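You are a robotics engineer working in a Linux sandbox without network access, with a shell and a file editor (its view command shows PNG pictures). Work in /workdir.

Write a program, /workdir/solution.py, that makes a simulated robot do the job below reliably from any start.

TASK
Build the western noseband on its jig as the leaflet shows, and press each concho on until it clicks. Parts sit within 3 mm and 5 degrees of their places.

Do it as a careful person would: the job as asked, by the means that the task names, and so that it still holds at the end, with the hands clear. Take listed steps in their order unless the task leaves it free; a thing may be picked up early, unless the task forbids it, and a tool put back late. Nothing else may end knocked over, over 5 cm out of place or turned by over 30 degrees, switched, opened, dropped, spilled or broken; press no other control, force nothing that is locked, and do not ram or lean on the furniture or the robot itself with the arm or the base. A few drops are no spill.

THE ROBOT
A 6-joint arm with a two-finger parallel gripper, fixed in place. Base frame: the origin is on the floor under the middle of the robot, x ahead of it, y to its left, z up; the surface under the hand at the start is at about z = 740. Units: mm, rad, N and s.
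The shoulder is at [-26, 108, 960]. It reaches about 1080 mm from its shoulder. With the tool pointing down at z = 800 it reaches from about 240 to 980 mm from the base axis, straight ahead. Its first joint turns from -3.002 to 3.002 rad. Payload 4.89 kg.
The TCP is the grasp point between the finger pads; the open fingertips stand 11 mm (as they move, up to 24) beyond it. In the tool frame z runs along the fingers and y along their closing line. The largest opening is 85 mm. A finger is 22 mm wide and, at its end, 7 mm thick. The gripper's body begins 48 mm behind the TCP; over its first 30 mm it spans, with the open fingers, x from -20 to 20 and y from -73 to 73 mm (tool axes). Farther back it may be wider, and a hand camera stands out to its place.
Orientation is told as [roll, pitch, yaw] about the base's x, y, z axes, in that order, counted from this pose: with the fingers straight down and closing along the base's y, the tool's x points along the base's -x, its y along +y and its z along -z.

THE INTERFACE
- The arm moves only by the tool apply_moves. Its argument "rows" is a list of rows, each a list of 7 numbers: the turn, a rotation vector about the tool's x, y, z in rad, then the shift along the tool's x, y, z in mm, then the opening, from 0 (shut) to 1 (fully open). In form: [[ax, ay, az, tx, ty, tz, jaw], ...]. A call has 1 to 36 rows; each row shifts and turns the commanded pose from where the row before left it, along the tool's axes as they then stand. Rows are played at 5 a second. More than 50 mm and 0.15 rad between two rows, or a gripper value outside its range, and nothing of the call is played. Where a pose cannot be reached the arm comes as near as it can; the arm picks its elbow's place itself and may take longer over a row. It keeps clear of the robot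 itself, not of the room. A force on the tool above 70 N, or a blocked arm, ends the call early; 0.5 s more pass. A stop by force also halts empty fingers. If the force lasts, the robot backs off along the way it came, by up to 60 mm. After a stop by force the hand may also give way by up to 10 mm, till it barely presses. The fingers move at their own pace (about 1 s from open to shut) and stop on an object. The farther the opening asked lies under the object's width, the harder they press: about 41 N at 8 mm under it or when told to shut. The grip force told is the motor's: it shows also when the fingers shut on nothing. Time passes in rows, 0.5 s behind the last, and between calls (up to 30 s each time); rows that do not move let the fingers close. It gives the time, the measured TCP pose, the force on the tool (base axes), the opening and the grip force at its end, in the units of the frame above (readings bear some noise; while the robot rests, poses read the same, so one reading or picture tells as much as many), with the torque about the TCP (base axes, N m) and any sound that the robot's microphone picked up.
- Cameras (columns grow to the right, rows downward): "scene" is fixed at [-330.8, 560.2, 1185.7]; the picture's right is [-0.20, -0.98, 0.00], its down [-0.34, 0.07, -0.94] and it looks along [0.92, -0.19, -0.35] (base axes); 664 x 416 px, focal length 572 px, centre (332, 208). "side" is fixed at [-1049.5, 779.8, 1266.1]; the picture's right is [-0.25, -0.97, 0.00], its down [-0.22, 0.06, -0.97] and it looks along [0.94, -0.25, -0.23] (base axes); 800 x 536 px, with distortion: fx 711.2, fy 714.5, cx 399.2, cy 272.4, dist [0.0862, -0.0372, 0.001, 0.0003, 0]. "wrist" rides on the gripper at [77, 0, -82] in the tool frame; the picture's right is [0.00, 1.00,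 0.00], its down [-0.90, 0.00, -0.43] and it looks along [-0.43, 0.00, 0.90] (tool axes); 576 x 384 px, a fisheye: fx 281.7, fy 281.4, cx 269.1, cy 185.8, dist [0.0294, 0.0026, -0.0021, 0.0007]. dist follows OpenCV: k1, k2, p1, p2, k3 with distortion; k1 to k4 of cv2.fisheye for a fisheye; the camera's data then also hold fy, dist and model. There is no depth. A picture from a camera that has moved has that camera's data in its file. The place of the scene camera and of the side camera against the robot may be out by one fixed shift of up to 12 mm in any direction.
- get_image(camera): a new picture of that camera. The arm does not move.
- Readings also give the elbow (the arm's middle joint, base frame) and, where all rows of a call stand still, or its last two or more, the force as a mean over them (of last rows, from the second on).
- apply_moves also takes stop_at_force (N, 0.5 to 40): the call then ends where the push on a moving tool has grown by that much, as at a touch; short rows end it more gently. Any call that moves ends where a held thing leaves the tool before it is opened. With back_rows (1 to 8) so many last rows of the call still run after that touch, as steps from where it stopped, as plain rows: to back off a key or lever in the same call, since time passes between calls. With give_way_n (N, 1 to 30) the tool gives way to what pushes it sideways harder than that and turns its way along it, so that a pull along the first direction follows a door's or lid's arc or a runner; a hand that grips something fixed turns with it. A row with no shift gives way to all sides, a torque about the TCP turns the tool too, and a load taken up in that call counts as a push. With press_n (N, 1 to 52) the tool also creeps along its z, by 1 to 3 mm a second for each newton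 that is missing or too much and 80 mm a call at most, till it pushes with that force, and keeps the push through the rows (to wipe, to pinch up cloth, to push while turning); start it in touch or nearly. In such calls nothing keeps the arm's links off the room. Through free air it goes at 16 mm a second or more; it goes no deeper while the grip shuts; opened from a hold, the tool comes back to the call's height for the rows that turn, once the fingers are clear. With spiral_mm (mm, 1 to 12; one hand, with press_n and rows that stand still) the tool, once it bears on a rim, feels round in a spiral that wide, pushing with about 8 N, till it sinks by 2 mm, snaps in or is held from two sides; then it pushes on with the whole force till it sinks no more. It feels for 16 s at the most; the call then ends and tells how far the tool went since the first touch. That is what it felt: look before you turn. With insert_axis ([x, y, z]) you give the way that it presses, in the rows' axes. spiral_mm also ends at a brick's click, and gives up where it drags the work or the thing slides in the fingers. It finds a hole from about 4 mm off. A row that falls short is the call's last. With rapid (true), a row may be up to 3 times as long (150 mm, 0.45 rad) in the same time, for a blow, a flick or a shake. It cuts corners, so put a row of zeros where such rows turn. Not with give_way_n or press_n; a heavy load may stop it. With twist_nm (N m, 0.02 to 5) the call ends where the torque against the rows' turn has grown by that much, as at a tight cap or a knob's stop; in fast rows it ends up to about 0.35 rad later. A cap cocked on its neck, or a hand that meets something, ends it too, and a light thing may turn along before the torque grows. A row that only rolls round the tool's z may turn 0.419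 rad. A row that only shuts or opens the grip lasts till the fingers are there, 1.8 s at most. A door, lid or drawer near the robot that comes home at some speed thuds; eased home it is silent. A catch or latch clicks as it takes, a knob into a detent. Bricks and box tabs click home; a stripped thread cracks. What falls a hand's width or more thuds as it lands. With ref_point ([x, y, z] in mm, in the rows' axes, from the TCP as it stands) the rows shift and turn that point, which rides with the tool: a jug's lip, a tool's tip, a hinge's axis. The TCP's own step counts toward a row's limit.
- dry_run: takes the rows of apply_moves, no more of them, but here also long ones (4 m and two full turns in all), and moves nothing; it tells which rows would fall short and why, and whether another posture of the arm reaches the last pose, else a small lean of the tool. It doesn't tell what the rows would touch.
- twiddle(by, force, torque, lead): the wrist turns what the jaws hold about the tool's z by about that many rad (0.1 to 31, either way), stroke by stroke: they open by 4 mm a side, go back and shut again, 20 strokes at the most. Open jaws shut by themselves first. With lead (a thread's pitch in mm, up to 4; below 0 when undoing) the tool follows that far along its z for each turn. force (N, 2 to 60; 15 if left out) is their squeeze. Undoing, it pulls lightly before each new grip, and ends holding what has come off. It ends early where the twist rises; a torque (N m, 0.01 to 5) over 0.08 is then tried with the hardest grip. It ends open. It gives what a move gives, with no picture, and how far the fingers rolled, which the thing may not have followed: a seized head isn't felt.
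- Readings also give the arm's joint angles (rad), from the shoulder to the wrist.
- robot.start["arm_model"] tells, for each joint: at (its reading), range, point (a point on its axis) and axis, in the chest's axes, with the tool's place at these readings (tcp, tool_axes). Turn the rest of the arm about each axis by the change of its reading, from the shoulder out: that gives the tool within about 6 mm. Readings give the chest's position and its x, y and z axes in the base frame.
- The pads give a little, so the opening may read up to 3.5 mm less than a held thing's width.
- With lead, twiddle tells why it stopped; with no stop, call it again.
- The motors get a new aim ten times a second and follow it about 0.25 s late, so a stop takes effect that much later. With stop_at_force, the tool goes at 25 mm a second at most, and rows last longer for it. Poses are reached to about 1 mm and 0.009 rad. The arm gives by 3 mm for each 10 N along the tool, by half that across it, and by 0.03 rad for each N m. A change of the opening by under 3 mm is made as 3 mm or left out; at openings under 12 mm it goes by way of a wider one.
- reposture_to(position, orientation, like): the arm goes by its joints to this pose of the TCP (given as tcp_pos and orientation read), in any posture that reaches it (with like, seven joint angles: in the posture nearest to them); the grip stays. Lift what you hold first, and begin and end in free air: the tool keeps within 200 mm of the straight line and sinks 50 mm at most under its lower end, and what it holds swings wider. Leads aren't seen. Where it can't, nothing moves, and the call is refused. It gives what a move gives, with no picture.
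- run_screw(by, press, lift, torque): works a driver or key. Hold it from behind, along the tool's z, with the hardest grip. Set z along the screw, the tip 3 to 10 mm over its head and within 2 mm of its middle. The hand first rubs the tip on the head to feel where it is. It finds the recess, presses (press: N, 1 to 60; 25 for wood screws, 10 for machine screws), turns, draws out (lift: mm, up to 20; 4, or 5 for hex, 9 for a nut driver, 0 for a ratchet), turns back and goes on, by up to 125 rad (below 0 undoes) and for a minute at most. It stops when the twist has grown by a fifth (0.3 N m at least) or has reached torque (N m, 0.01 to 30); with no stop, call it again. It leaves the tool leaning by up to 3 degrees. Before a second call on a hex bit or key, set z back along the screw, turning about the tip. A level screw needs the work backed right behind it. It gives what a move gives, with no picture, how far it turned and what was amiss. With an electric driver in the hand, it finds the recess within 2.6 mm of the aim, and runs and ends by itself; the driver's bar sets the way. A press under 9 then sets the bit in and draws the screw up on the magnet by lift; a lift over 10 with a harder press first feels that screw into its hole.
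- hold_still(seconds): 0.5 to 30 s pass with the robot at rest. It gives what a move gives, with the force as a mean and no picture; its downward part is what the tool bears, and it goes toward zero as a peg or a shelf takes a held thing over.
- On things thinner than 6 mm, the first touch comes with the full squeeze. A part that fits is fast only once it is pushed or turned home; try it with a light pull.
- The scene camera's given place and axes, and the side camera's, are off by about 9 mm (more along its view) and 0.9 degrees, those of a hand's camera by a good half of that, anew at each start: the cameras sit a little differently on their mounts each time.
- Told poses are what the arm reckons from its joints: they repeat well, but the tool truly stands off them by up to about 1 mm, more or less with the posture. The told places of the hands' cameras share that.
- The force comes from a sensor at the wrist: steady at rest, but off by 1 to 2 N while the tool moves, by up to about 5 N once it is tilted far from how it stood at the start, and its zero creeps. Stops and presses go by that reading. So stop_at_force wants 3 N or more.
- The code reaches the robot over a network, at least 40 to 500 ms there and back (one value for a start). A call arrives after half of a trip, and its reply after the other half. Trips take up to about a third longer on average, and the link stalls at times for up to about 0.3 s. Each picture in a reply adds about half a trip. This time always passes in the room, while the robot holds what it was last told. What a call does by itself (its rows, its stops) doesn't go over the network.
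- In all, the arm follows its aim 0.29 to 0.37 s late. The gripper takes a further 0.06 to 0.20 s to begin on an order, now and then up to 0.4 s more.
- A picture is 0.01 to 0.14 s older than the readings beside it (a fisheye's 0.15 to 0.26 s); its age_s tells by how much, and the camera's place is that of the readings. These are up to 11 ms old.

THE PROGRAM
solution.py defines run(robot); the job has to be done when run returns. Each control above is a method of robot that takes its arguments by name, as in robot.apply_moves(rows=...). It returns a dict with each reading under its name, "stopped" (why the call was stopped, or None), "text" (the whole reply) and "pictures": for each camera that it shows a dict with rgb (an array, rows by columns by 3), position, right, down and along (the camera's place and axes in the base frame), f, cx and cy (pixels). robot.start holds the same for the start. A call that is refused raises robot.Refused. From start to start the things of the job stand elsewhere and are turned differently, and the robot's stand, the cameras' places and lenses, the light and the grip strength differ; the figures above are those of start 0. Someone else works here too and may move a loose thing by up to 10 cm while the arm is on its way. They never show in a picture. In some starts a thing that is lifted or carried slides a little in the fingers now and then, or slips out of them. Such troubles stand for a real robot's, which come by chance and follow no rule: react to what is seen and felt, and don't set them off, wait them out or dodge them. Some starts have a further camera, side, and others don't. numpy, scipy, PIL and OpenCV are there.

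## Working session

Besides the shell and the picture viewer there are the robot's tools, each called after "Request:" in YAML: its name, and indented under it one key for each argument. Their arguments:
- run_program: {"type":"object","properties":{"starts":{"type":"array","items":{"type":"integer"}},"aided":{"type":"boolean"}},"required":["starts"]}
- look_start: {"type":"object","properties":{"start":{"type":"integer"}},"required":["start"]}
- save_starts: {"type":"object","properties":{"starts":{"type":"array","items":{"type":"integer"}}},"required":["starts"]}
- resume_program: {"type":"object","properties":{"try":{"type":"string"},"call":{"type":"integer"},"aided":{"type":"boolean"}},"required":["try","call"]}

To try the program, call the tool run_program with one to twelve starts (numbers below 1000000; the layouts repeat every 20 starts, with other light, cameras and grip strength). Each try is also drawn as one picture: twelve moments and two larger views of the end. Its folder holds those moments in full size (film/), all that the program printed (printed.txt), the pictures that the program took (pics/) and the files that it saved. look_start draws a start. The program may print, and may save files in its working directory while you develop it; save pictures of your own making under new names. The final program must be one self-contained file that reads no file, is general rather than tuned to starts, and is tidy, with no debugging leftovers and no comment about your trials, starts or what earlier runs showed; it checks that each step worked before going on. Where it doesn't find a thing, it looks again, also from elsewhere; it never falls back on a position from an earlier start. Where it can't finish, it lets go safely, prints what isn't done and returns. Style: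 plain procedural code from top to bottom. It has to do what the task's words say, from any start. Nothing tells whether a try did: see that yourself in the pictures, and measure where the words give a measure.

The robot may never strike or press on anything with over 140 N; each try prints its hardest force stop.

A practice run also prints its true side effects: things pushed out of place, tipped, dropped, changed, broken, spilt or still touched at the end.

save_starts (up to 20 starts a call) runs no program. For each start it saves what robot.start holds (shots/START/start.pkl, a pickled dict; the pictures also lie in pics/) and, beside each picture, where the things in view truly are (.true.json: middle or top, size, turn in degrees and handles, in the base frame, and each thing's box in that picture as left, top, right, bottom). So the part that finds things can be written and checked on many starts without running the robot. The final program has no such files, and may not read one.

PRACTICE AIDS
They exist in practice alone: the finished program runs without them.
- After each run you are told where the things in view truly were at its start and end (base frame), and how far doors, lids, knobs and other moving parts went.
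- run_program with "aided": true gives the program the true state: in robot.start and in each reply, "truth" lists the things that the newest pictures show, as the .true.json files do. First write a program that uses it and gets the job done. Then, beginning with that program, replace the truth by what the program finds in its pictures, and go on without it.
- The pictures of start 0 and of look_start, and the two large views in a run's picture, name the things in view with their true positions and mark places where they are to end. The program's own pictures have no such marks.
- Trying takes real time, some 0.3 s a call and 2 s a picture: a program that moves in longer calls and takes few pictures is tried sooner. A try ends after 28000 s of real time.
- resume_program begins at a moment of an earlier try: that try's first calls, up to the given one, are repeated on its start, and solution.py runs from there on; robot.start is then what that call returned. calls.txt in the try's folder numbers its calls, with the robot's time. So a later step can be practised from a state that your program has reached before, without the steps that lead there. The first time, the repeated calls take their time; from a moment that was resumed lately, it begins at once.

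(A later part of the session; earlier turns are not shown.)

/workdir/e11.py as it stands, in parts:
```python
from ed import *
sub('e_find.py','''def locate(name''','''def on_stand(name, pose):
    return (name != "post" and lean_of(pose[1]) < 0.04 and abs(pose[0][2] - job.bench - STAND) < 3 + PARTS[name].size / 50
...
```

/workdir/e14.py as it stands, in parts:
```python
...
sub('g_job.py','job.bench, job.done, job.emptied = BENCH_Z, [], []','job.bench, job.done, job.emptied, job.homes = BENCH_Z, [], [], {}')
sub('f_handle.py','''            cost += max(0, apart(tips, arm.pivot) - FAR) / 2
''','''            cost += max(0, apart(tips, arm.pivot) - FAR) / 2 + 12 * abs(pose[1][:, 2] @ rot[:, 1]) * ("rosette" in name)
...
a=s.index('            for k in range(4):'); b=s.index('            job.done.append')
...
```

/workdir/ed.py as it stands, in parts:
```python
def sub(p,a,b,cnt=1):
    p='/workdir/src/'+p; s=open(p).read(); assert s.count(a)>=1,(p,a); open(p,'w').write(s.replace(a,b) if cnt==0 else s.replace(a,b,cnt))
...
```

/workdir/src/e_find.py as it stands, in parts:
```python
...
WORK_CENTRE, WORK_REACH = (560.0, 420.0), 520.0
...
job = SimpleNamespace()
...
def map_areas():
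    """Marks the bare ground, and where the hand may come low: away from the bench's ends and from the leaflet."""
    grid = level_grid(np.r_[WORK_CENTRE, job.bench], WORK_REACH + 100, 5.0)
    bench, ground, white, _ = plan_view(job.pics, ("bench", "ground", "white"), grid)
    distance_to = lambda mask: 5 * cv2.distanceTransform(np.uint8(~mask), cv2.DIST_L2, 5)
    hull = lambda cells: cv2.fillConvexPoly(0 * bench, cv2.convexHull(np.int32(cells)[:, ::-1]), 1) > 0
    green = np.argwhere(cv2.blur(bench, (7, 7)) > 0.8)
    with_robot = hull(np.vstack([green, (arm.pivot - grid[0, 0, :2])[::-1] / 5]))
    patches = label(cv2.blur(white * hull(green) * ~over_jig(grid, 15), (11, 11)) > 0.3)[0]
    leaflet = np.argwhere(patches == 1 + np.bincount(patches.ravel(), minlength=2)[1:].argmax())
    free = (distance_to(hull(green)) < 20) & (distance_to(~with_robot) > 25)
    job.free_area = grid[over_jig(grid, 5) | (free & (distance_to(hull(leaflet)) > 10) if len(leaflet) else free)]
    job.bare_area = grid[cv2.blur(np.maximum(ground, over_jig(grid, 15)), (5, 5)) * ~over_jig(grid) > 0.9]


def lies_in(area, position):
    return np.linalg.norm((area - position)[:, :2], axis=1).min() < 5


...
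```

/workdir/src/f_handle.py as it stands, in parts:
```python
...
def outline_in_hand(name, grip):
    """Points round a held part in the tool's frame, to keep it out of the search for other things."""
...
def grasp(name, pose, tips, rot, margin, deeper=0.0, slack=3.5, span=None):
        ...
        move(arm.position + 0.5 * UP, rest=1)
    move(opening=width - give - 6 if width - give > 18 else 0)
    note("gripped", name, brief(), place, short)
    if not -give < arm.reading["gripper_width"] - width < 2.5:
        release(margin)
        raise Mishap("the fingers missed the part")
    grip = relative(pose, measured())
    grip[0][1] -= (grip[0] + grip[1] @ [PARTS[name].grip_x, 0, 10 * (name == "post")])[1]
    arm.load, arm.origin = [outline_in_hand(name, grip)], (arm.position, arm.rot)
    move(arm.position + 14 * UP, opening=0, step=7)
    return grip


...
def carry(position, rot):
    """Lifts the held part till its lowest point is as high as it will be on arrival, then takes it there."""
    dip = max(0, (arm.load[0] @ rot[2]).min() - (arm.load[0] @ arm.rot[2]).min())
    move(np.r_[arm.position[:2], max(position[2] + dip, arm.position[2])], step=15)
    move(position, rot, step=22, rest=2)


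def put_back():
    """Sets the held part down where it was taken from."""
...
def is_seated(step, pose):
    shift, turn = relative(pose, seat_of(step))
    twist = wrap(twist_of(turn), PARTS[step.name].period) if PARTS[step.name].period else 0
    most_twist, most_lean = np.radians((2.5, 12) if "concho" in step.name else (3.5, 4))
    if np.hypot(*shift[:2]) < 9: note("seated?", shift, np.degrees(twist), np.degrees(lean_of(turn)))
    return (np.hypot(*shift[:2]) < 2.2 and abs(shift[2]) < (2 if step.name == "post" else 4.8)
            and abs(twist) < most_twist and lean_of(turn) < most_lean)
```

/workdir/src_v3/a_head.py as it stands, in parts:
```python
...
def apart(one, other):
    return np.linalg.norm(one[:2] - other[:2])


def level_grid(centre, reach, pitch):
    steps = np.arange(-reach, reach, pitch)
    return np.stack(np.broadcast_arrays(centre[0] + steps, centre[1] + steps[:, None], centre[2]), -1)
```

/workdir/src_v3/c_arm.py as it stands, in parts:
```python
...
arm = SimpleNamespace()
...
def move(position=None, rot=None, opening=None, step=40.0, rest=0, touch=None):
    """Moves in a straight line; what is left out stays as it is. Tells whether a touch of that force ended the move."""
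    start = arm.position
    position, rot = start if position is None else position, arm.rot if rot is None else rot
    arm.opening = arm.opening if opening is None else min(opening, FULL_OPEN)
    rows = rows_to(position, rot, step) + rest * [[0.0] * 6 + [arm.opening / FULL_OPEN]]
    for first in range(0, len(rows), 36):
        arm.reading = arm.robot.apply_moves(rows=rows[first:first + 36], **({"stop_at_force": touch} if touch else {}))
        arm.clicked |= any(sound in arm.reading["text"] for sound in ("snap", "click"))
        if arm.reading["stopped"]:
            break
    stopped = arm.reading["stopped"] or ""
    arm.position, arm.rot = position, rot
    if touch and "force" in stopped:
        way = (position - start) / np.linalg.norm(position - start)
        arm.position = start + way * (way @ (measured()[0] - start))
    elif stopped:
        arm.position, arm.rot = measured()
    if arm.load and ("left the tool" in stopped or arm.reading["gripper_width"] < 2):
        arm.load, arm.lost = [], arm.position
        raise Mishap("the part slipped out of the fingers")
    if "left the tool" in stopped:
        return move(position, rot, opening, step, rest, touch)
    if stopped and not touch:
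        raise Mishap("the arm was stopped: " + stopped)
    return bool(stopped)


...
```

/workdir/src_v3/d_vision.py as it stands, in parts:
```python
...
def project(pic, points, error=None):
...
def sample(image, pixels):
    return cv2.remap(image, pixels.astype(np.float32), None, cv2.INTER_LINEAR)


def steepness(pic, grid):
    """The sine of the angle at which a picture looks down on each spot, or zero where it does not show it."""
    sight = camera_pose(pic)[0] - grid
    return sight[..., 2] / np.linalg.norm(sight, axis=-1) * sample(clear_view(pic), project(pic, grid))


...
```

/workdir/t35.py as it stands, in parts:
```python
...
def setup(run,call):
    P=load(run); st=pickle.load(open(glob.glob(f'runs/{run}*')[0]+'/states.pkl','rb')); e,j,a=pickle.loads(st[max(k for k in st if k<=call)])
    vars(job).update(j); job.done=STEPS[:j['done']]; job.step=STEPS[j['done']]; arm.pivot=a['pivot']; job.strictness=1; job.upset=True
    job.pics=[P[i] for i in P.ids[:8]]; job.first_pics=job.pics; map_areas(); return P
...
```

```bash
cd /workdir && cp -r src src_v4 && cat > e15.py <<'EOF'
from ed import *
sub('f_handle.py', '''    most_twist, most_lean = np.radians((2.5, 12) if "concho" in step.name else (3.5, 4))
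''', '''    most_twist, most_lean = np.radians((2.5, 12) if "concho" in step.name else (3.5, 8 if "rosette" in step.name else 4))
''')
sub('c_arm.py', '''arm.reading["gripper_width"] < 2):''', '''arm.reading["gripper_width"] < arm.least_width):''')
sub('f_handle.py', '''    arm.load, arm.origin = [outline_in_hand(name, grip)], (arm.position, arm.rot)
''', '''    arm.load, arm.origin = [outline_in_hand(name, grip)], (arm.position, arm.rot)
    arm.least_width = max(2, 0.75 * arm.reading["gripper_width"] - 1.5)
''')
sub('f_handle.py', '''    """Lifts the held part till its lowest point is as high as it will be on arrival, then takes it there."""
''', '''    """Lifts the held part till its lowest point is as high as it will be on arrival, then takes it there.

    A long way leads in from the bench's edge first, so that the part is carried over the bench.
    """
''')
sub('f_handle.py', '''    move(position, rot, step=22, rest=2)


def put_back''', '''    inland = nearest_in(job.inland, arm.position)
    if apart(inland, arm.position) > 20 and apart(position, arm.position) > 40 + apart(inland, arm.position):
        move(np.r_[inland[:2], arm.position[2]], step=22)
    move(position, rot, step=22, rest=2)


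def put_back''')
sub('e_find.py', '''def lies_in(area, position):
    return np.linalg.norm((area - position)[:, :2], axis=1).min() < 5
''', '''def nearest_in(area, position):
    return area[np.linalg.norm((area - position)[:, :2], axis=1).argmin()]


def lies_in(area, position):
    return apart(nearest_in(area, position), position) < 5
''')
sub('e_find.py', '''    job.bare_area = grid[''', '''    depth = distance_to(~hull(green))
    job.inland = grid[depth >= min(100, depth.max())]
    job.bare_area = grid[''')
sub('e_find.py', '''"""Marks the bare ground, and where the hand may come low: away from the bench's ends and from the leaflet."""''',
 '''"""Marks where the hand may come low (away from the bench's ends and the leaflet), its middle and the bare ground."""''')
EOF
python3 e15.py && ./build.sh xfull.py && cat t35.py off.py n.sh xfull.py
```

```text
built
from off import *
def setup(run,call):
    P=load(run); st=pickle.load(open(glob.glob(f'runs/{run}*')[0]+'/states.pkl','rb')); e,j,a=pickle.loads(st[max(k for k in st if k<=call)])
    vars(job).update(j); job.done=STEPS[:j['done']]; job.step=STEPS[j['done']]; arm.pivot=a['pivot']; job.strictness=1; job.upset=True
    job.pics=[P[i] for i in P.ids[:8]]; job.first_pics=job.pics; map_areas(); return P
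def L(run,ids,name,rough):
    P=setup(run,ids[0]); t=time.time(); r=locate(name,[P[i] for i in ids],(np.array(rough,float),np.eye(3))); print('  ->',r is not None,f'{time.time()-t:.1f}s')
if __name__=='__main__':
    L('030_start91',(454,456),'black rosette',(504,452,757.5))
    L('030_start92',(965,967),'silver concho',(268,646,749))
    L('028_start83',(763,765),'star concho',(725,364,757.5))
    P=setup('030_start93',1030); i=P.ids.index(1045); t=time.time()
    candidates('silver concho',[P[k] for k in P.ids[i-7:i+1]],WORK_CENTRE,WORK_REACH,True); print(time.time()-t)
    P=setup('030_start93',860); print(P.ids[P.ids.index(min(k for k in P.ids if k>852)):][:4])
    candidates('silver concho',[P[k] for k in P.ids if k>857][:2],np.array([584,415,0.]),170,False)
    for n in ('post','star concho','silver concho','dee clip','black rosette','brass concho'):
        P=setup('030_start93',40); candidates(n,job.pics,WORK_CENTRE,WORK_REACH,True)
import pickle,sys,time,glob
from mont import mont
exec(''.join(open(f).read() for f in sorted(glob.glob('/workdir/src/*.py'))))
np.set_printoptions(linewidth=200,suppress=True,precision=2)
def note(*a): print(*[f"{x:.2f}" if isinstance(x,(float,np.floating)) else x for x in a])
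_a=np.radians(25.5)
eye.mount=(np.array([77,0,-82.]),np.array([[0,-np.cos(_a),-np.sin(_a)],[1,0,0],[0,-np.sin(_a),np.cos(_a)]]))
class Lazy(dict):
    def __missing__(s,n):
        c,r=s.raw[n]; c=dict(c); c['rgb']=cv2.imdecode(c['rgb'],1)
        p=read_picture(c,r['gripper_width']); p.name=n; p.raw=c['rgb']; p.r=r; s[n]=p; return p
def load(run):
    run=glob.glob(f'/workdir/runs/{run}*')[0] if not glob.glob(f'/workdir/runs/{run}') else f'/workdir/runs/{run}'
    pics,e=pickle.load(open(run+'/log.pkl','rb')); vars(eye).update(e)
    P=Lazy(); P.raw={n:(c,r) for n,c,r in pics}; P.ids=[n for n,c,r in pics]
    return P
def loadlog(run):
    out=[]
    for n,c,r in pickle.load(open(f'/workdir/runs/{run}/log.pkl','rb')):
        p=read_picture(c,r['gripper_width']); p.name=n; p.raw=c['rgb']; p.r=r; out.append(p)
    return out
def overlay(pic,edges=None,pose=None,half=None,zoom=3,at=None):
    im=cv2.resize(pic.raw,None,fx=zoom,fy=zoom,interpolation=cv2.INTER_CUBIC)
    if edges is not None:
        px,n,sh=edges_in(pic,edges,pose); m=clear_view(pic)
        sh&=map_coordinates(m,px.T[::-1],order=0)>0
        for p in px[sh]:
            x,y=((p+.5)*zoom-.5).round().astype(int); im[y:y+1+(zoom>2),x:x+1+(zoom>2)]=(0,255,0)
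    if half:
        if at is None: at=pose[0] if pose is not None else tool_pose(pic)[0]+24*tool_pose(pic)[1][:,2]
        c=((project(pic,np.array(at,float))+.5)*zoom).astype(int); h=int(half*zoom); im=cv2.copyMakeBorder(im,h,h,h,h,0)[max(c[1],0):c[1]+2*h,max(c[0],0):c[0]+2*h]
    im=im[::-1,::-1].copy(); cv2.putText(im,str(pic.name),(3,14),0,.5,(255,255,0),1)
    return im
COL=dict(bench=(60,120,70),wood=(170,140,90),natural=(255,150,200),tan=(200,80,0),red=(255,0,0),teal=(0,255,255),grey=(128,128,128),brass=(255,255,0),white=(255,255,255),black=(0,0,0))
def labels(pic):
    colour_map(pic,'red'); m=pic.colours; im=np.zeros_like(pic.raw)
    for k,c in COL.items(): im[m[k]]=c
    v=clear_view(pic)==0; im[v]=(pic.raw[v]*.7+[0,0,70]).astype(np.uint8)
    return im[::-1,::-1]
#!/bin/bash
# n.sh run [grep pattern]
for d in /workdir/runs/$1*; do echo "== $(basename $d)"; sed 's/np.float64//g; s/array//g; s/  */ /g' $d/notes.txt | grep -v "force on the tool changed" | grep -E "${2:-.}" | cut -c1-${3:-170}; done
_run = run
def run(robot):
    try:
        _run(Spy(robot))
    finally: dump()
```

```bash
cd /workdir && cat > t44.py <<'EOF'
from t35 import *
ims=[]
for run in ('046_start178','046_start171','046_start173','046_start175'):
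    P=setup(run,40)
    grid = level_grid(np.r_[WORK_CENTRE, job.bench], WORK_REACH + 100, 2.5)
    best=np.full(grid.shape[:2],0.45); im=np.zeros((*grid.shape[:2],3),np.uint8)
    for p in job.pics:
        st=steepness(p,grid); im=np.where((st>best)[...,None],sample(p.raw,project(p,grid)),im); best=np.maximum(best,st)
    m=np.zeros(grid.shape[:2],np.uint8)
    c=((job.inland-grid[0,0])[:,:2]/2.5).astype(np.int32)
    cv2.polylines(im,[cv2.convexHull(c)],True,(255,0,255),1)
    ims.append(im[::-1])
cv2.imwrite('v/a.png',np.vstack([np.hstack(ims[:2]),np.hstack(ims[2:])])[...,::-1])
EOF
python3 t44.py
```

```text
(no output)
```

View /workdir/v/a.png

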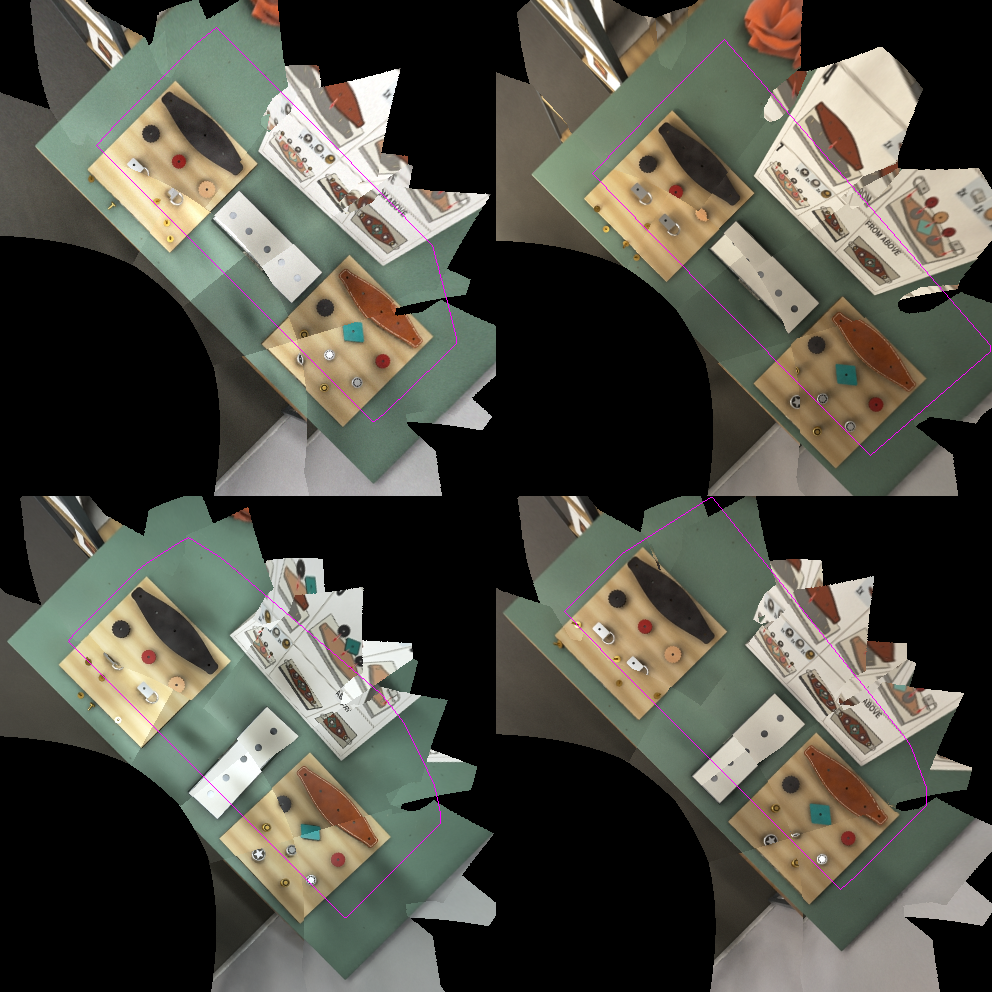

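Request:
run_program:
  starts: [198]

```text
start 198: the program ran to its end; ended at 1149 s after 600 calls; force stops 0; side effects: none; picture: runs/047_start198/film.png
truly, at the start (base frame, mm): noseband jig middle [605.0, 421.0, 750.0], turned -45.0 degrees; rivet post middle [167.0, 590.0, 750.0], turned 27.0 degrees; rivet post middle [366.0, 439.0, 759.0], turned 159.0 degrees; rivet post middle [326.0, 532.0, 759.0], turned -122.0 degrees; rivet post middle [216.0, 522.0, 745.0], turned 142.0 degrees; rivet post middle [357.0, 477.0, 759.0], turned 118.0 degrees; black backing strap middle [448.0, 695.0, 760.0], turned -45.0 degrees; tan stitched strap middle [879.0, 264.0, 760.0], turned -45.0 degrees; turquoise diamond middle [818.0, 203.0, 759.0], turned -45.0 degrees; black rosette middle [322.0, 699.0, 759.0], turned -45.0 degrees; black rosette middle [749.0, 272.0, 759.0], turned -45.0 degrees; red rosette middle [387.0, 634.0, 759.0], turned -45.0 degrees; red rosette middle [887.0, 134.0, 759.0], turned -45.0 degrees; natural rosette middle [452.0, 569.0, 759.0], turned -45.0 degrees; dee clip middle [295.0, 616.0, 761.0], turned -45.0 degrees; dee clip middle [373.0, 538.0, 761.0], turned -45.0 degrees
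truly, at the end (base frame, mm): noseband jig middle [605.0, 421.0, 750.0], turned -45.0 degrees; rivet post middle [525.0, 501.0, 767.0], turned -6.0 degrees; rivet post middle [684.0, 342.0, 767.0], turned 135.0 degrees; rivet post middle [604.0, 421.0, 767.0], turned -148.0 degrees; rivet post middle [563.0, 463.0, 767.0], turned -4.0 degrees; rivet post middle [647.0, 378.0, 767.0], turned 94.0 degrees; black backing strap middle [605.0, 421.0, 762.0], turned -45.0 degrees; tan stitched strap middle [605.0, 421.0, 765.0], turned -45.0 degrees; turquoise diamond middle [605.0, 420.0, 768.0], turned 134.0 degrees; black rosette middle [647.0, 378.0, 768.0], turned -144.0 degrees; black rosette middle [562.0, 463.0, 768.0], turned -125.0 degrees; red rosette middle [563.0, 463.0, 771.0], turned -144.0 degrees; red rosette middle [648.0, 378.0, 771.0], turned -104.0 degrees; natural rosette middle [605.0, 421.0, 771.0], turned -164.0 degrees; dee clip middle [514.0, 511.0, 770.0], turned 135.0 degrees; dee clip middle [695.0, 331.0, 770.0], turned -46.0 degrees
The noseband is complete.
```

Request:
run_program:
  starts: [180,181,182,183,184,185,186,187,188,189]

```text
start 180: the program ran to its end; ended at 1088 s after 619 calls; force stops 0; side effects: none; picture: runs/048_start180/film.png
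truly, at the start (base frame, mm): noseband jig middle [621.0, 322.0, 750.0], turned 21.0 degrees; rivet post middle [294.0, 460.0, 750.0], turned -148.0 degrees; rivet post middle [443.0, 462.0, 759.0], turned 118.0 degrees; rivet post middle [284.0, 610.0, 759.0], turned 47.0 degrees; rivet post middle [375.0, 397.0, 759.0], turned 37.0 degrees; rivet post middle [426.0, 426.0, 759.0], turned -33.0 degrees; black backing strap middle [483.0, 660.0, 760.0], turned -45.0 degrees; tan stitched strap middle [908.0, 212.0, 760.0], turned -42.0 degrees; turquoise diamond middle [850.0, 148.0, 759.0], turned -42.0 degrees; black rosette middle [357.0, 664.0, 759.0], turned -45.0 degrees; black rosette middle [778.0, 214.0, 759.0], turned -42.0 degrees; red rosette middle [422.0, 599.0, 759.0], turned -45.0 degrees; red rosette middle [923.0, 83.0, 759.0], turned -42.0 degrees; natural rosette middle [487.0, 534.0, 759.0], turned -45.0 degrees; dee clip middle [330.0, 580.0, 761.0], turned -45.0 degrees; dee clip middle [408.0, 503.0, 761.0], turned -45.0 degrees
truly, at the end (base frame, mm): noseband jig middle [621.0, 322.0, 750.0], turned 21.0 degrees; rivet post middle [565.0, 301.0, 767.0], turned -180.0 degrees; rivet post middle [677.0, 344.0, 767.0], turned 97.0 degrees; rivet post middle [516.0, 282.0, 767.0], turned 9.0 degrees; rivet post middle [622.0, 322.0, 767.0], turned 15.0 degrees; rivet post middle [726.0, 363.0, 767.0], turned -55.0 degrees; black backing strap middle [621.0, 322.0, 762.0], turned 21.0 degrees; tan stitched strap middle [621.0, 323.0, 765.0], turned 21.0 degrees; turquoise diamond middle [621.0, 322.0, 768.0], turned 21.0 degrees; black rosette middle [677.0, 344.0, 768.0], turned -79.0 degrees; black rosette middle [565.0, 301.0,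 768.0], turned -19.0 degrees; red rosette middle [565.0, 301.0, 771.0], turned -98.0 degrees; red rosette middle [677.0, 345.0, 771.0], turned -19.0 degrees; natural rosette middle [621.0, 322.0, 771.0], turned -79.0 degrees; dee clip middle [740.0, 369.0, 770.0], turned 21.0 degrees; dee clip middle [502.0, 276.0, 770.0], turned -160.0 degrees
brass concho: the jig was moved
The noseband is complete.

start 181: the program ran to its end; ended at 1132 s after 668 calls; force stops 0; side effects: none; picture: runs/048_start181/film.png
truly, at the start (base frame, mm): noseband jig middle [605.0, 562.0, 750.0], turned -45.0 degrees; rivet post middle [201.0, 691.0, 750.0], turned 1.0 degrees; rivet post middle [245.0, 786.0, 759.0], turned -67.0 degrees; rivet post middle [311.0, 693.0, 759.0], turned -60.0 degrees; rivet post middle [332.0, 611.0, 759.0], turned -108.0 degrees; rivet post middle [380.0, 615.0, 759.0], turned -180.0 degrees; black backing strap middle [448.0, 837.0, 760.0], turned -45.0 degrees; tan stitched strap middle [888.0, 367.0, 760.0], turned -48.0 degrees; turquoise diamond middle [824.0, 310.0, 759.0], turned -48.0 degrees; black rosette middle [322.0, 841.0, 759.0], turned -45.0 degrees; black rosette middle [759.0, 383.0, 759.0], turned -48.0 degrees; red rosette middle [387.0, 776.0, 759.0], turned -45.0 degrees; red rosette middle [889.0, 237.0, 759.0], turned -48.0 degrees; natural rosette middle [452.0, 711.0, 759.0], turned -45.0 degrees; dee clip middle [295.0, 757.0, 761.0], turned -45.0 degrees; dee clip middle [373.0, 679.0, 761.0], turned -45.0 degrees
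truly, at the end (base frame, mm): noseband jig middle [605.0, 563.0, 750.0], turned -45.0 degrees; rivet post middle [526.0, 642.0, 767.0], turned -22.0 degrees; rivet post middle [562.0, 605.0, 767.0], turned -92.0 degrees; rivet post middle [606.0, 563.0, 767.0], turned -83.0 degrees; rivet post middle [648.0, 521.0, 767.0], turned -128.0 degrees; rivet post middle [685.0, 484.0, 767.0], turned 156.0 degrees; black backing strap middle [606.0, 563.0, 762.0], turned -45.0 degrees; tan stitched strap middle [605.0, 563.0, 765.0], turned -45.0 degrees; turquoise diamond middle [606.0, 563.0, 768.0], turned -46.0 degrees; black rosette middle [648.0, 521.0, 768.0], turned -145.0 degrees; black rosette middle [563.0, 605.0, 768.0], turned 53.0 degrees; red rosette middle [648.0, 521.0, 771.0], turned -143.0 degrees; red rosette middle [563.0, 605.0, 771.0], turned 53.0 degrees; natural rosette middle [606.0, 563.0, 771.0], turned 36.0 degrees; dee clip middle [697.0, 473.0, 770.0], turned -44.0 degrees; dee clip middle [515.0, 653.0, 770.0], turned 135.0 degrees
post: the part does not go onto its seat
The noseband is complete.

start 182: the program ran to its end; ended at 1089 s after 617 calls; force stops 0; side effects: none; picture: runs/048_start182/film.png
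truly, at the start (base frame, mm): noseband jig middle [593.0, 501.0, 750.0], turned 36.0 degrees; rivet post middle [244.0, 640.0, 745.0], turned 148.0 degrees; rivet post middle [224.0, 726.0, 759.0], turned 28.0 degrees; rivet post middle [331.0, 560.0, 750.0], turned 18.0 degrees; rivet post middle [317.0, 649.0, 759.0], turned -172.0 degrees; rivet post middle [289.0, 701.0, 759.0], turned -147.0 degrees; black backing strap middle [448.0, 837.0, 760.0], turned -45.0 degrees; tan stitched strap middle [854.0, 405.0, 760.0], turned -44.0 degrees; turquoise diamond middle [794.0, 343.0, 759.0], turned -44.0 degrees; black rosette middle [322.0, 841.0, 759.0], turned -45.0 degrees; black rosette middle [724.0, 412.0, 759.0], turned -44.0 degrees; red rosette middle [387.0, 776.0, 759.0], turned -45.0 degrees; red rosette middle [865.0, 275.0, 759.0], turned -44.0 degrees; natural rosette middle [452.0, 711.0, 759.0], turned -45.0 degrees; dee clip middle [295.0, 757.0, 761.0], turned -45.0 degrees; dee clip middle [373.0, 679.0, 761.0], turned -45.0 degrees
truly, at the end (base frame, mm): noseband jig middle [593.0, 501.0, 750.0], turned 36.0 degrees; rivet post middle [544.0, 466.0, 767.0], turned -5.0 degrees; rivet post middle [502.0, 435.0, 767.0], turned -4.0 degrees; rivet post middle [684.0, 567.0, 767.0], turned -3.0 degrees; rivet post middle [642.0, 536.0, 767.0], turned 162.0 degrees; rivet post middle [593.0, 501.0, 767.0], turned -175.0 degrees; black backing strap middle [593.0, 501.0, 762.0], turned 36.0 degrees; tan stitched strap middle [593.0, 501.0, 765.0], turned 36.0 degrees; turquoise diamond middle [593.0, 501.0, 768.0], turned 36.0 degrees; black rosette middle [642.0, 536.0, 768.0], turned -63.0 degrees; black rosette middle [545.0, 466.0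, 768.0], turned -46.0 degrees; red rosette middle [642.0, 536.0, 771.0], turned -82.0 degrees; red rosette middle [545.0, 466.0, 771.0], turned -64.0 degrees; natural rosette middle [593.0, 501.0, 771.0], turned -63.0 degrees; dee clip middle [696.0, 575.0, 770.0], turned 36.0 degrees; dee clip middle [490.0, 426.0, 770.0], turned -144.0 degrees
The noseband is complete.

start 183: the program ran to its end; ended at 1316 s after 623 calls; force stops 0; side effects: none; picture: runs/048_start183/film.png
truly, at the start (base frame, mm): noseband jig middle [668.0, 351.0, 750.0], turned -115.0 degrees; rivet post middle [322.0, 500.0, 750.0], turned -70.0 degrees; rivet post middle [367.0, 443.0, 745.0], turned -72.0 degrees; rivet post middle [272.0, 605.0, 759.0], turned -113.0 degrees; rivet post middle [470.0, 468.0, 759.0], turned 143.0 degrees; rivet post middle [412.0, 496.0, 759.0], turned -80.0 degrees; black backing strap middle [518.0, 695.0, 760.0], turned -45.0 degrees; tan stitched strap middle [950.0, 264.0, 760.0], turned -45.0 degrees; turquoise diamond middle [889.0, 203.0, 759.0], turned -45.0 degrees; black rosette middle [392.0, 699.0, 759.0], turned -45.0 degrees; black rosette middle [820.0, 272.0, 759.0], turned -45.0 degrees; red rosette middle [458.0, 634.0, 759.0], turned -45.0 degrees; red rosette middle [958.0, 134.0, 759.0], turned -45.0 degrees; natural rosette middle [523.0, 569.0, 759.0], turned -45.0 degrees; dee clip middle [366.0, 616.0, 761.0], turned -45.0 degrees; dee clip middle [443.0, 538.0, 761.0], turned -45.0 degrees
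truly, at the end (base frame, mm): noseband jig middle [668.0, 351.0, 750.0], turned -115.0 degrees; rivet post middle [694.0, 405.0, 767.0], turned -102.0 degrees; rivet post middle [668.0, 351.0, 767.0], turned -104.0 degrees; rivet post middle [716.0, 453.0, 767.0], turned -148.0 degrees; rivet post middle [620.0, 250.0, 767.0], turned 121.0 degrees; rivet post middle [643.0, 297.0, 767.0], turned -104.0 degrees; black backing strap middle [668.0, 351.0, 762.0], turned -115.0 degrees; tan stitched strap middle [668.0, 352.0, 765.0], turned -115.0 degrees; turquoise diamond middle [669.0, 351.0, 768.0], turned -115.0 degrees; black rosette middle [642.0, 297.0, 768.0], turned -54.0 degrees; black rosette middle [694.0, 405.0, 768.0], turned -16.0 degrees; red rosette middle [694.0, 406.0, 771.0], turned -33.0 degrees; red rosette middle [643.0, 297.0, 771.0], turned 26.0 degrees; natural rosette middle [668.0, 351.0, 771.0], turned -15.0 degrees; dee clip middle [613.0, 236.0, 770.0], turned -117.0 degrees; dee clip middle [722.0, 466.0, 770.0], turned 66.0 degrees
dee clip: the jig was moved
The noseband is complete.

start 184: the program ran to its end; ended at 1117 s after 646 calls; force stops 0; side effects: none; picture: runs/048_start184/film.png
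truly, at the start (base frame, mm): noseband jig middle [596.0, 383.0, 750.0], turned 51.0 degrees; rivet post middle [154.0, 589.0, 745.0], turned 78.0 degrees; rivet post middle [361.0, 515.0, 759.0], turned 33.0 degrees; rivet post middle [248.0, 498.0, 745.0], turned 77.0 degrees; rivet post middle [211.0, 672.0, 759.0], turned -140.0 degrees; rivet post middle [279.0, 593.0, 759.0], turned -164.0 degrees; black backing strap middle [412.0, 730.0, 760.0], turned -45.0 degrees; tan stitched strap middle [840.0, 274.0, 760.0], turned -45.0 degrees; turquoise diamond middle [779.0, 214.0, 759.0], turned -45.0 degrees; black rosette middle [286.0, 735.0, 759.0], turned -45.0 degrees; black rosette middle [710.0, 283.0, 759.0], turned -45.0 degrees; red rosette middle [351.0, 670.0, 759.0], turned -45.0 degrees; red rosette middle [849.0, 144.0, 759.0], turned -45.0 degrees; natural rosette middle [416.0, 605.0, 759.0], turned -45.0 degrees; dee clip middle [260.0, 651.0, 761.0], turned -45.0 degrees; dee clip middle [337.0, 573.0, 761.0], turned -45.0 degrees
truly, at the end (base frame, mm): noseband jig middle [596.0, 383.0, 750.0], turned 51.0 degrees; rivet post middle [527.0, 295.0, 767.0], turned 99.0 degrees; rivet post middle [667.0, 470.0, 767.0], turned -10.0 degrees; rivet post middle [634.0, 430.0, 767.0], turned 104.0 degrees; rivet post middle [559.0, 336.0, 767.0], turned 176.0 degrees; rivet post middle [596.0, 383.0, 767.0], turned 163.0 degrees; black backing strap middle [596.0, 383.0, 762.0], turned -129.0 degrees; tan stitched strap middle [597.0, 383.0, 765.0], turned -129.0 degrees; turquoise diamond middle [597.0, 383.0, 768.0], turned -130.0 degrees; black rosette middle [634.0, 430.0, 768.0], turned -47.0 degrees; black rosette middle [559.0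, 336.0, 768.0], turned -30.0 degrees; red rosette middle [559.0, 336.0, 771.0], turned -68.0 degrees; red rosette middle [634.0, 430.0, 771.0], turned -7.0 degrees; natural rosette middle [597.0, 383.0, 771.0], turned -69.0 degrees; dee clip middle [676.0, 482.0, 770.0], turned 52.0 degrees; dee clip middle [517.0, 283.0, 770.0], turned -129.0 degrees
The noseband is complete.

start 185: the program ran to its end; ended at 1246 s after 624 calls; force stops 0; side effects: none; picture: runs/048_start185/film.png
truly, at the start (base frame, mm): noseband jig middle [640.0, 456.0, 750.0], turned -45.0 degrees; rivet post middle [227.0, 598.0, 752.0], turned 176.0 degrees; rivet post middle [327.0, 497.0, 750.0], turned -166.0 degrees; rivet post middle [304.0, 542.0, 759.0], turned 74.0 degrees; rivet post middle [441.0, 512.0, 759.0], turned -86.0 degrees; rivet post middle [266.0, 669.0, 759.0], turned -100.0 degrees; black backing strap middle [483.0, 730.0, 760.0], turned -45.0 degrees; tan stitched strap middle [917.0, 276.0, 760.0], turned -46.0 degrees; turquoise diamond middle [855.0, 217.0, 759.0], turned -46.0 degrees; black rosette middle [357.0, 735.0, 759.0], turned -45.0 degrees; black rosette middle [787.0, 288.0, 759.0], turned -46.0 degrees; red rosette middle [422.0, 670.0, 759.0], turned -45.0 degrees; red rosette middle [923.0, 146.0, 759.0], turned -46.0 degrees; natural rosette middle [487.0, 605.0, 759.0], turned -45.0 degrees; dee clip middle [330.0, 651.0, 761.0], turned -45.0 degrees; dee clip middle [408.0, 573.0, 761.0], turned -45.0 degrees
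truly, at the end (base frame, mm): noseband jig middle [640.0, 456.0, 750.0], turned -45.0 degrees; rivet post middle [561.0, 536.0, 767.0], turned 84.0 degrees; rivet post middle [682.0, 414.0, 767.0], turned 166.0 degrees; rivet post middle [640.0, 456.0, 767.0], turned 46.0 degrees; rivet post middle [720.0, 377.0, 767.0], turned -109.0 degrees; rivet post middle [598.0, 498.0, 767.0], turned -130.0 degrees; black backing strap middle [640.0, 456.0, 762.0], turned -45.0 degrees; tan stitched strap middle [641.0, 457.0, 765.0], turned -45.0 degrees; turquoise diamond middle [640.0, 456.0, 768.0], turned 135.0 degrees; black rosette middle [683.0, 414.0, 768.0], turned -144.0 degrees; black rosette middle [598.0, 499.0, 768.0], turned -126.0 degrees; red rosette middle [598.0, 499.0, 771.0], turned -144.0 degrees; red rosette middle [682.0, 414.0, 771.0], turned -84.0 degrees; natural rosette middle [641.0, 456.0, 771.0], turned -144.0 degrees; dee clip middle [730.0, 366.0, 770.0], turned -45.0 degrees; dee clip middle [550.0, 547.0, 770.0], turned 135.0 degrees
The noseband is complete.

start 186: the program ran to its end; ended at 1158 s after 616 calls; force stops 0; side effects: none; picture: runs/048_start186/film.png
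truly, at the start (base frame, mm): noseband jig middle [605.0, 491.0, 750.0], turned -45.0 degrees; rivet post middle [210.0, 675.0, 759.0], turned -45.0 degrees; rivet post middle [355.0, 511.0, 759.0], turned -8.0 degrees; rivet post middle [202.0, 611.0, 745.0], turned 76.0 degrees; rivet post middle [267.0, 606.0, 759.0], turned 133.0 degrees; rivet post middle [231.0, 708.0, 759.0], turned 32.0 degrees; black backing strap middle [448.0, 766.0, 760.0], turned -45.0 degrees; tan stitched strap middle [870.0, 304.0, 760.0], turned -44.0 degrees; turquoise diamond middle [810.0, 243.0, 759.0], turned -44.0 degrees; black rosette middle [322.0, 770.0, 759.0], turned -45.0 degrees; black rosette middle [740.0, 312.0, 759.0], turned -44.0 degrees; red rosette middle [387.0, 705.0, 759.0], turned -45.0 degrees; red rosette middle [880.0, 174.0, 759.0], turned -44.0 degrees; natural rosette middle [452.0, 640.0, 759.0], turned -45.0 degrees; dee clip middle [295.0, 686.0, 761.0], turned -45.0 degrees; dee clip middle [373.0, 609.0, 761.0], turned -45.0 degrees
truly, at the end (base frame, mm): noseband jig middle [605.0, 491.0, 750.0], turned -45.0 degrees; rivet post middle [526.0, 571.0, 767.0], turned -73.0 degrees; rivet post middle [685.0, 412.0, 767.0], turned -34.0 degrees; rivet post middle [605.0, 491.0, 767.0], turned 109.0 degrees; rivet post middle [648.0, 449.0, 767.0], turned 99.0 degrees; rivet post middle [562.0, 534.0, 767.0], turned 2.0 degrees; black backing strap middle [605.0, 491.0, 762.0], turned -45.0 degrees; tan stitched strap middle [605.0, 491.0, 765.0], turned -45.0 degrees; turquoise diamond middle [605.0, 491.0, 768.0], turned 134.0 degrees; black rosette middle [647.0, 449.0, 768.0], turned -143.0 degrees; black rosette middle [562.0, 534.0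, 768.0], turned 54.0 degrees; red rosette middle [562.0, 534.0, 771.0], turned 114.0 degrees; red rosette middle [648.0, 449.0, 771.0], turned -83.0 degrees; natural rosette middle [606.0, 492.0, 771.0], turned -143.0 degrees; dee clip middle [696.0, 402.0, 770.0], turned -44.0 degrees; dee clip middle [515.0, 582.0, 770.0], turned 133.0 degrees
The noseband is complete.

start 187: the program ran to its end; ended at 1103 s after 654 calls; force stops 0; side effects: none; picture: runs/048_start187/film.png
truly, at the start (base frame, mm): noseband jig middle [675.0, 421.0, 750.0], turned -45.0 degrees; rivet post middle [376.0, 433.0, 745.0], turned -46.0 degrees; rivet post middle [288.0, 535.0, 750.0], turned 57.0 degrees; rivet post middle [451.0, 458.0, 759.0], turned 45.0 degrees; rivet post middle [236.0, 578.0, 745.0], turned 78.0 degrees; rivet post middle [320.0, 561.0, 759.0], turned -176.0 degrees; black backing strap middle [518.0, 695.0, 760.0], turned -45.0 degrees; tan stitched strap middle [950.0, 264.0, 760.0], turned -45.0 degrees; turquoise diamond middle [889.0, 203.0, 759.0], turned -45.0 degrees; black rosette middle [392.0, 699.0, 759.0], turned -45.0 degrees; black rosette middle [820.0, 272.0, 759.0], turned -45.0 degrees; red rosette middle [458.0, 634.0, 759.0], turned -45.0 degrees; red rosette middle [958.0, 134.0, 759.0], turned -45.0 degrees; natural rosette middle [523.0, 569.0, 759.0], turned -45.0 degrees; dee clip middle [366.0, 616.0, 761.0], turned -45.0 degrees; dee clip middle [443.0, 538.0, 761.0], turned -45.0 degrees
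truly, at the end (base frame, mm): noseband jig middle [650.0, 404.0, 750.0], turned -47.0 degrees; rivet post middle [691.0, 361.0, 767.0], turned -170.0 degrees; rivet post middle [610.0, 448.0, 767.0], turned 29.0 degrees; rivet post middle [727.0, 322.0, 767.0], turned 19.0 degrees; rivet post middle [574.0, 486.0, 767.0], turned 110.0 degrees; rivet post middle [651.0, 404.0, 767.0], turned 153.0 degrees; black backing strap middle [651.0, 404.0, 762.0], turned -47.0 degrees; tan stitched strap middle [651.0, 404.0, 765.0], turned -47.0 degrees; turquoise diamond middle [651.0, 404.0, 768.0], turned 133.0 degrees; black rosette middle [691.0, 360.0, 768.0], turned -167.0 degrees; black rosette middle [610.0, 448.0, 768.0], turned -127.0 degrees; red rosette middle [610.0, 447.0, 771.0], turned -147.0 degrees; red rosette middle [691.0, 360.0, 771.0], turned -107.0 degrees; natural rosette middle [651.0, 404.0, 771.0], turned -127.0 degrees; dee clip middle [738.0, 311.0, 770.0], turned -46.0 degrees; dee clip middle [564.0, 497.0, 770.0], turned 135.0 degrees
The noseband is complete.

start 188: the program ran to its end; ended at 1117 s after 592 calls; force stops 0; side effects: none; picture: runs/048_start188/film.png
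truly, at the start (base frame, mm): noseband jig middle [661.0, 483.0, 750.0], turned 46.0 degrees; rivet post middle [260.0, 624.0, 745.0], turned -47.0 degrees; rivet post middle [201.0, 691.0, 750.0], turned 57.0 degrees; rivet post middle [285.0, 708.0, 759.0], turned -153.0 degrees; rivet post middle [288.0, 605.0, 750.0], turned 52.0 degrees; rivet post middle [394.0, 541.0, 759.0], turned 23.0 degrees; black backing strap middle [483.0, 801.0, 760.0], turned -45.0 degrees; tan stitched strap middle [917.0, 335.0, 760.0], turned -43.0 degrees; turquoise diamond middle [858.0, 273.0, 759.0], turned -43.0 degrees; black rosette middle [357.0, 805.0, 759.0], turned -45.0 degrees; black rosette middle [787.0, 340.0, 759.0], turned -43.0 degrees; red rosette middle [422.0, 740.0, 759.0], turned -45.0 degrees; red rosette middle [929.0, 205.0, 759.0], turned -43.0 degrees; natural rosette middle [487.0, 675.0, 759.0], turned -45.0 degrees; dee clip middle [330.0, 722.0, 761.0], turned -45.0 degrees; dee clip middle [408.0, 644.0, 761.0], turned -45.0 degrees
truly, at the end (base frame, mm): noseband jig middle [661.0, 483.0, 750.0], turned 46.0 degrees; rivet post middle [662.0, 483.0, 767.0], turned -142.0 degrees; rivet post middle [584.0, 403.0, 767.0], turned 16.0 degrees; rivet post middle [620.0, 440.0, 767.0], turned 172.0 degrees; rivet post middle [703.0, 526.0, 767.0], turned 23.0 degrees; rivet post middle [740.0, 564.0, 767.0], turned 5.0 degrees; black backing strap middle [662.0, 483.0, 762.0], turned -134.0 degrees; tan stitched strap middle [662.0, 483.0, 765.0], turned 46.0 degrees; turquoise diamond middle [662.0, 483.0, 768.0], turned 45.0 degrees; black rosette middle [704.0, 527.0, 768.0], turned -53.0 degrees; black rosette middle [620.0, 440.0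, 768.0], turned -35.0 degrees; red rosette middle [703.0, 526.0, 771.0], turned -73.0 degrees; red rosette middle [620.0, 441.0, 771.0], turned -13.0 degrees; natural rosette middle [662.0, 484.0, 771.0], turned -73.0 degrees; dee clip middle [750.0, 575.0, 770.0], turned 46.0 degrees; dee clip middle [573.0, 393.0, 770.0], turned -136.0 degrees
The noseband is complete.

start 189: the program ran to its end; ended at 1046 s after 573 calls; force stops 0; side effects: none; picture: runs/048_start189/film.png
truly, at the start (base frame, mm): noseband jig middle [640.0, 456.0, 750.0], turned -45.0 degrees; rivet post middle [325.0, 518.0, 759.0], turned 156.0 degrees; rivet post middle [272.0, 583.0, 759.0], turned 70.0 degrees; rivet post middle [262.0, 677.0, 759.0], turned 112.0 degrees; rivet post middle [383.0, 503.0, 759.0], turned -150.0 degrees; rivet post middle [358.0, 605.0, 759.0], turned 114.0 degrees; black backing strap middle [483.0, 730.0, 760.0], turned -45.0 degrees; tan stitched strap middle [919.0, 263.0, 760.0], turned -47.0 degrees; turquoise diamond middle [856.0, 205.0, 759.0], turned -47.0 degrees; black rosette middle [357.0, 735.0, 759.0], turned -45.0 degrees; black rosette middle [789.0, 277.0, 759.0], turned -47.0 degrees; red rosette middle [422.0, 670.0, 759.0], turned -45.0 degrees; red rosette middle [922.0, 133.0, 759.0], turned -47.0 degrees; natural rosette middle [487.0, 605.0, 759.0], turned -45.0 degrees; dee clip middle [330.0, 651.0, 761.0], turned -45.0 degrees; dee clip middle [408.0, 573.0, 761.0], turned -45.0 degrees
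truly, at the end (base frame, mm): noseband jig middle [640.0, 456.0, 750.0], turned -45.0 degrees; rivet post middle [683.0, 413.0, 767.0], turned 126.0 degrees; rivet post middle [598.0, 498.0, 767.0], turned 43.0 degrees; rivet post middle [561.0, 536.0, 767.0], turned 83.0 degrees; rivet post middle [719.0, 377.0, 767.0], turned -179.0 degrees; rivet post middle [640.0, 456.0, 767.0], turned 88.0 degrees; black backing strap middle [640.0, 456.0, 762.0], turned -45.0 degrees; tan stitched strap middle [641.0, 456.0, 765.0], turned -45.0 degrees; turquoise diamond middle [641.0, 456.0, 768.0], turned 135.0 degrees; black rosette middle [683.0, 414.0, 768.0], turned -144.0 degrees; black rosette middle [598.0, 499.0, 768.0], turned -126.0 degrees; red rosette middle [683.0, 414.0, 771.0], turned -144.0 degrees; red rosette middle [598.0, 498.0, 771.0], turned -106.0 degrees; natural rosette middle [641.0, 456.0, 771.0], turned -145.0 degrees; dee clip middle [550.0, 547.0, 770.0], turned 135.0 degrees; dee clip middle [730.0, 366.0, 770.0], turned -45.0 degrees
The noseband is complete.
```

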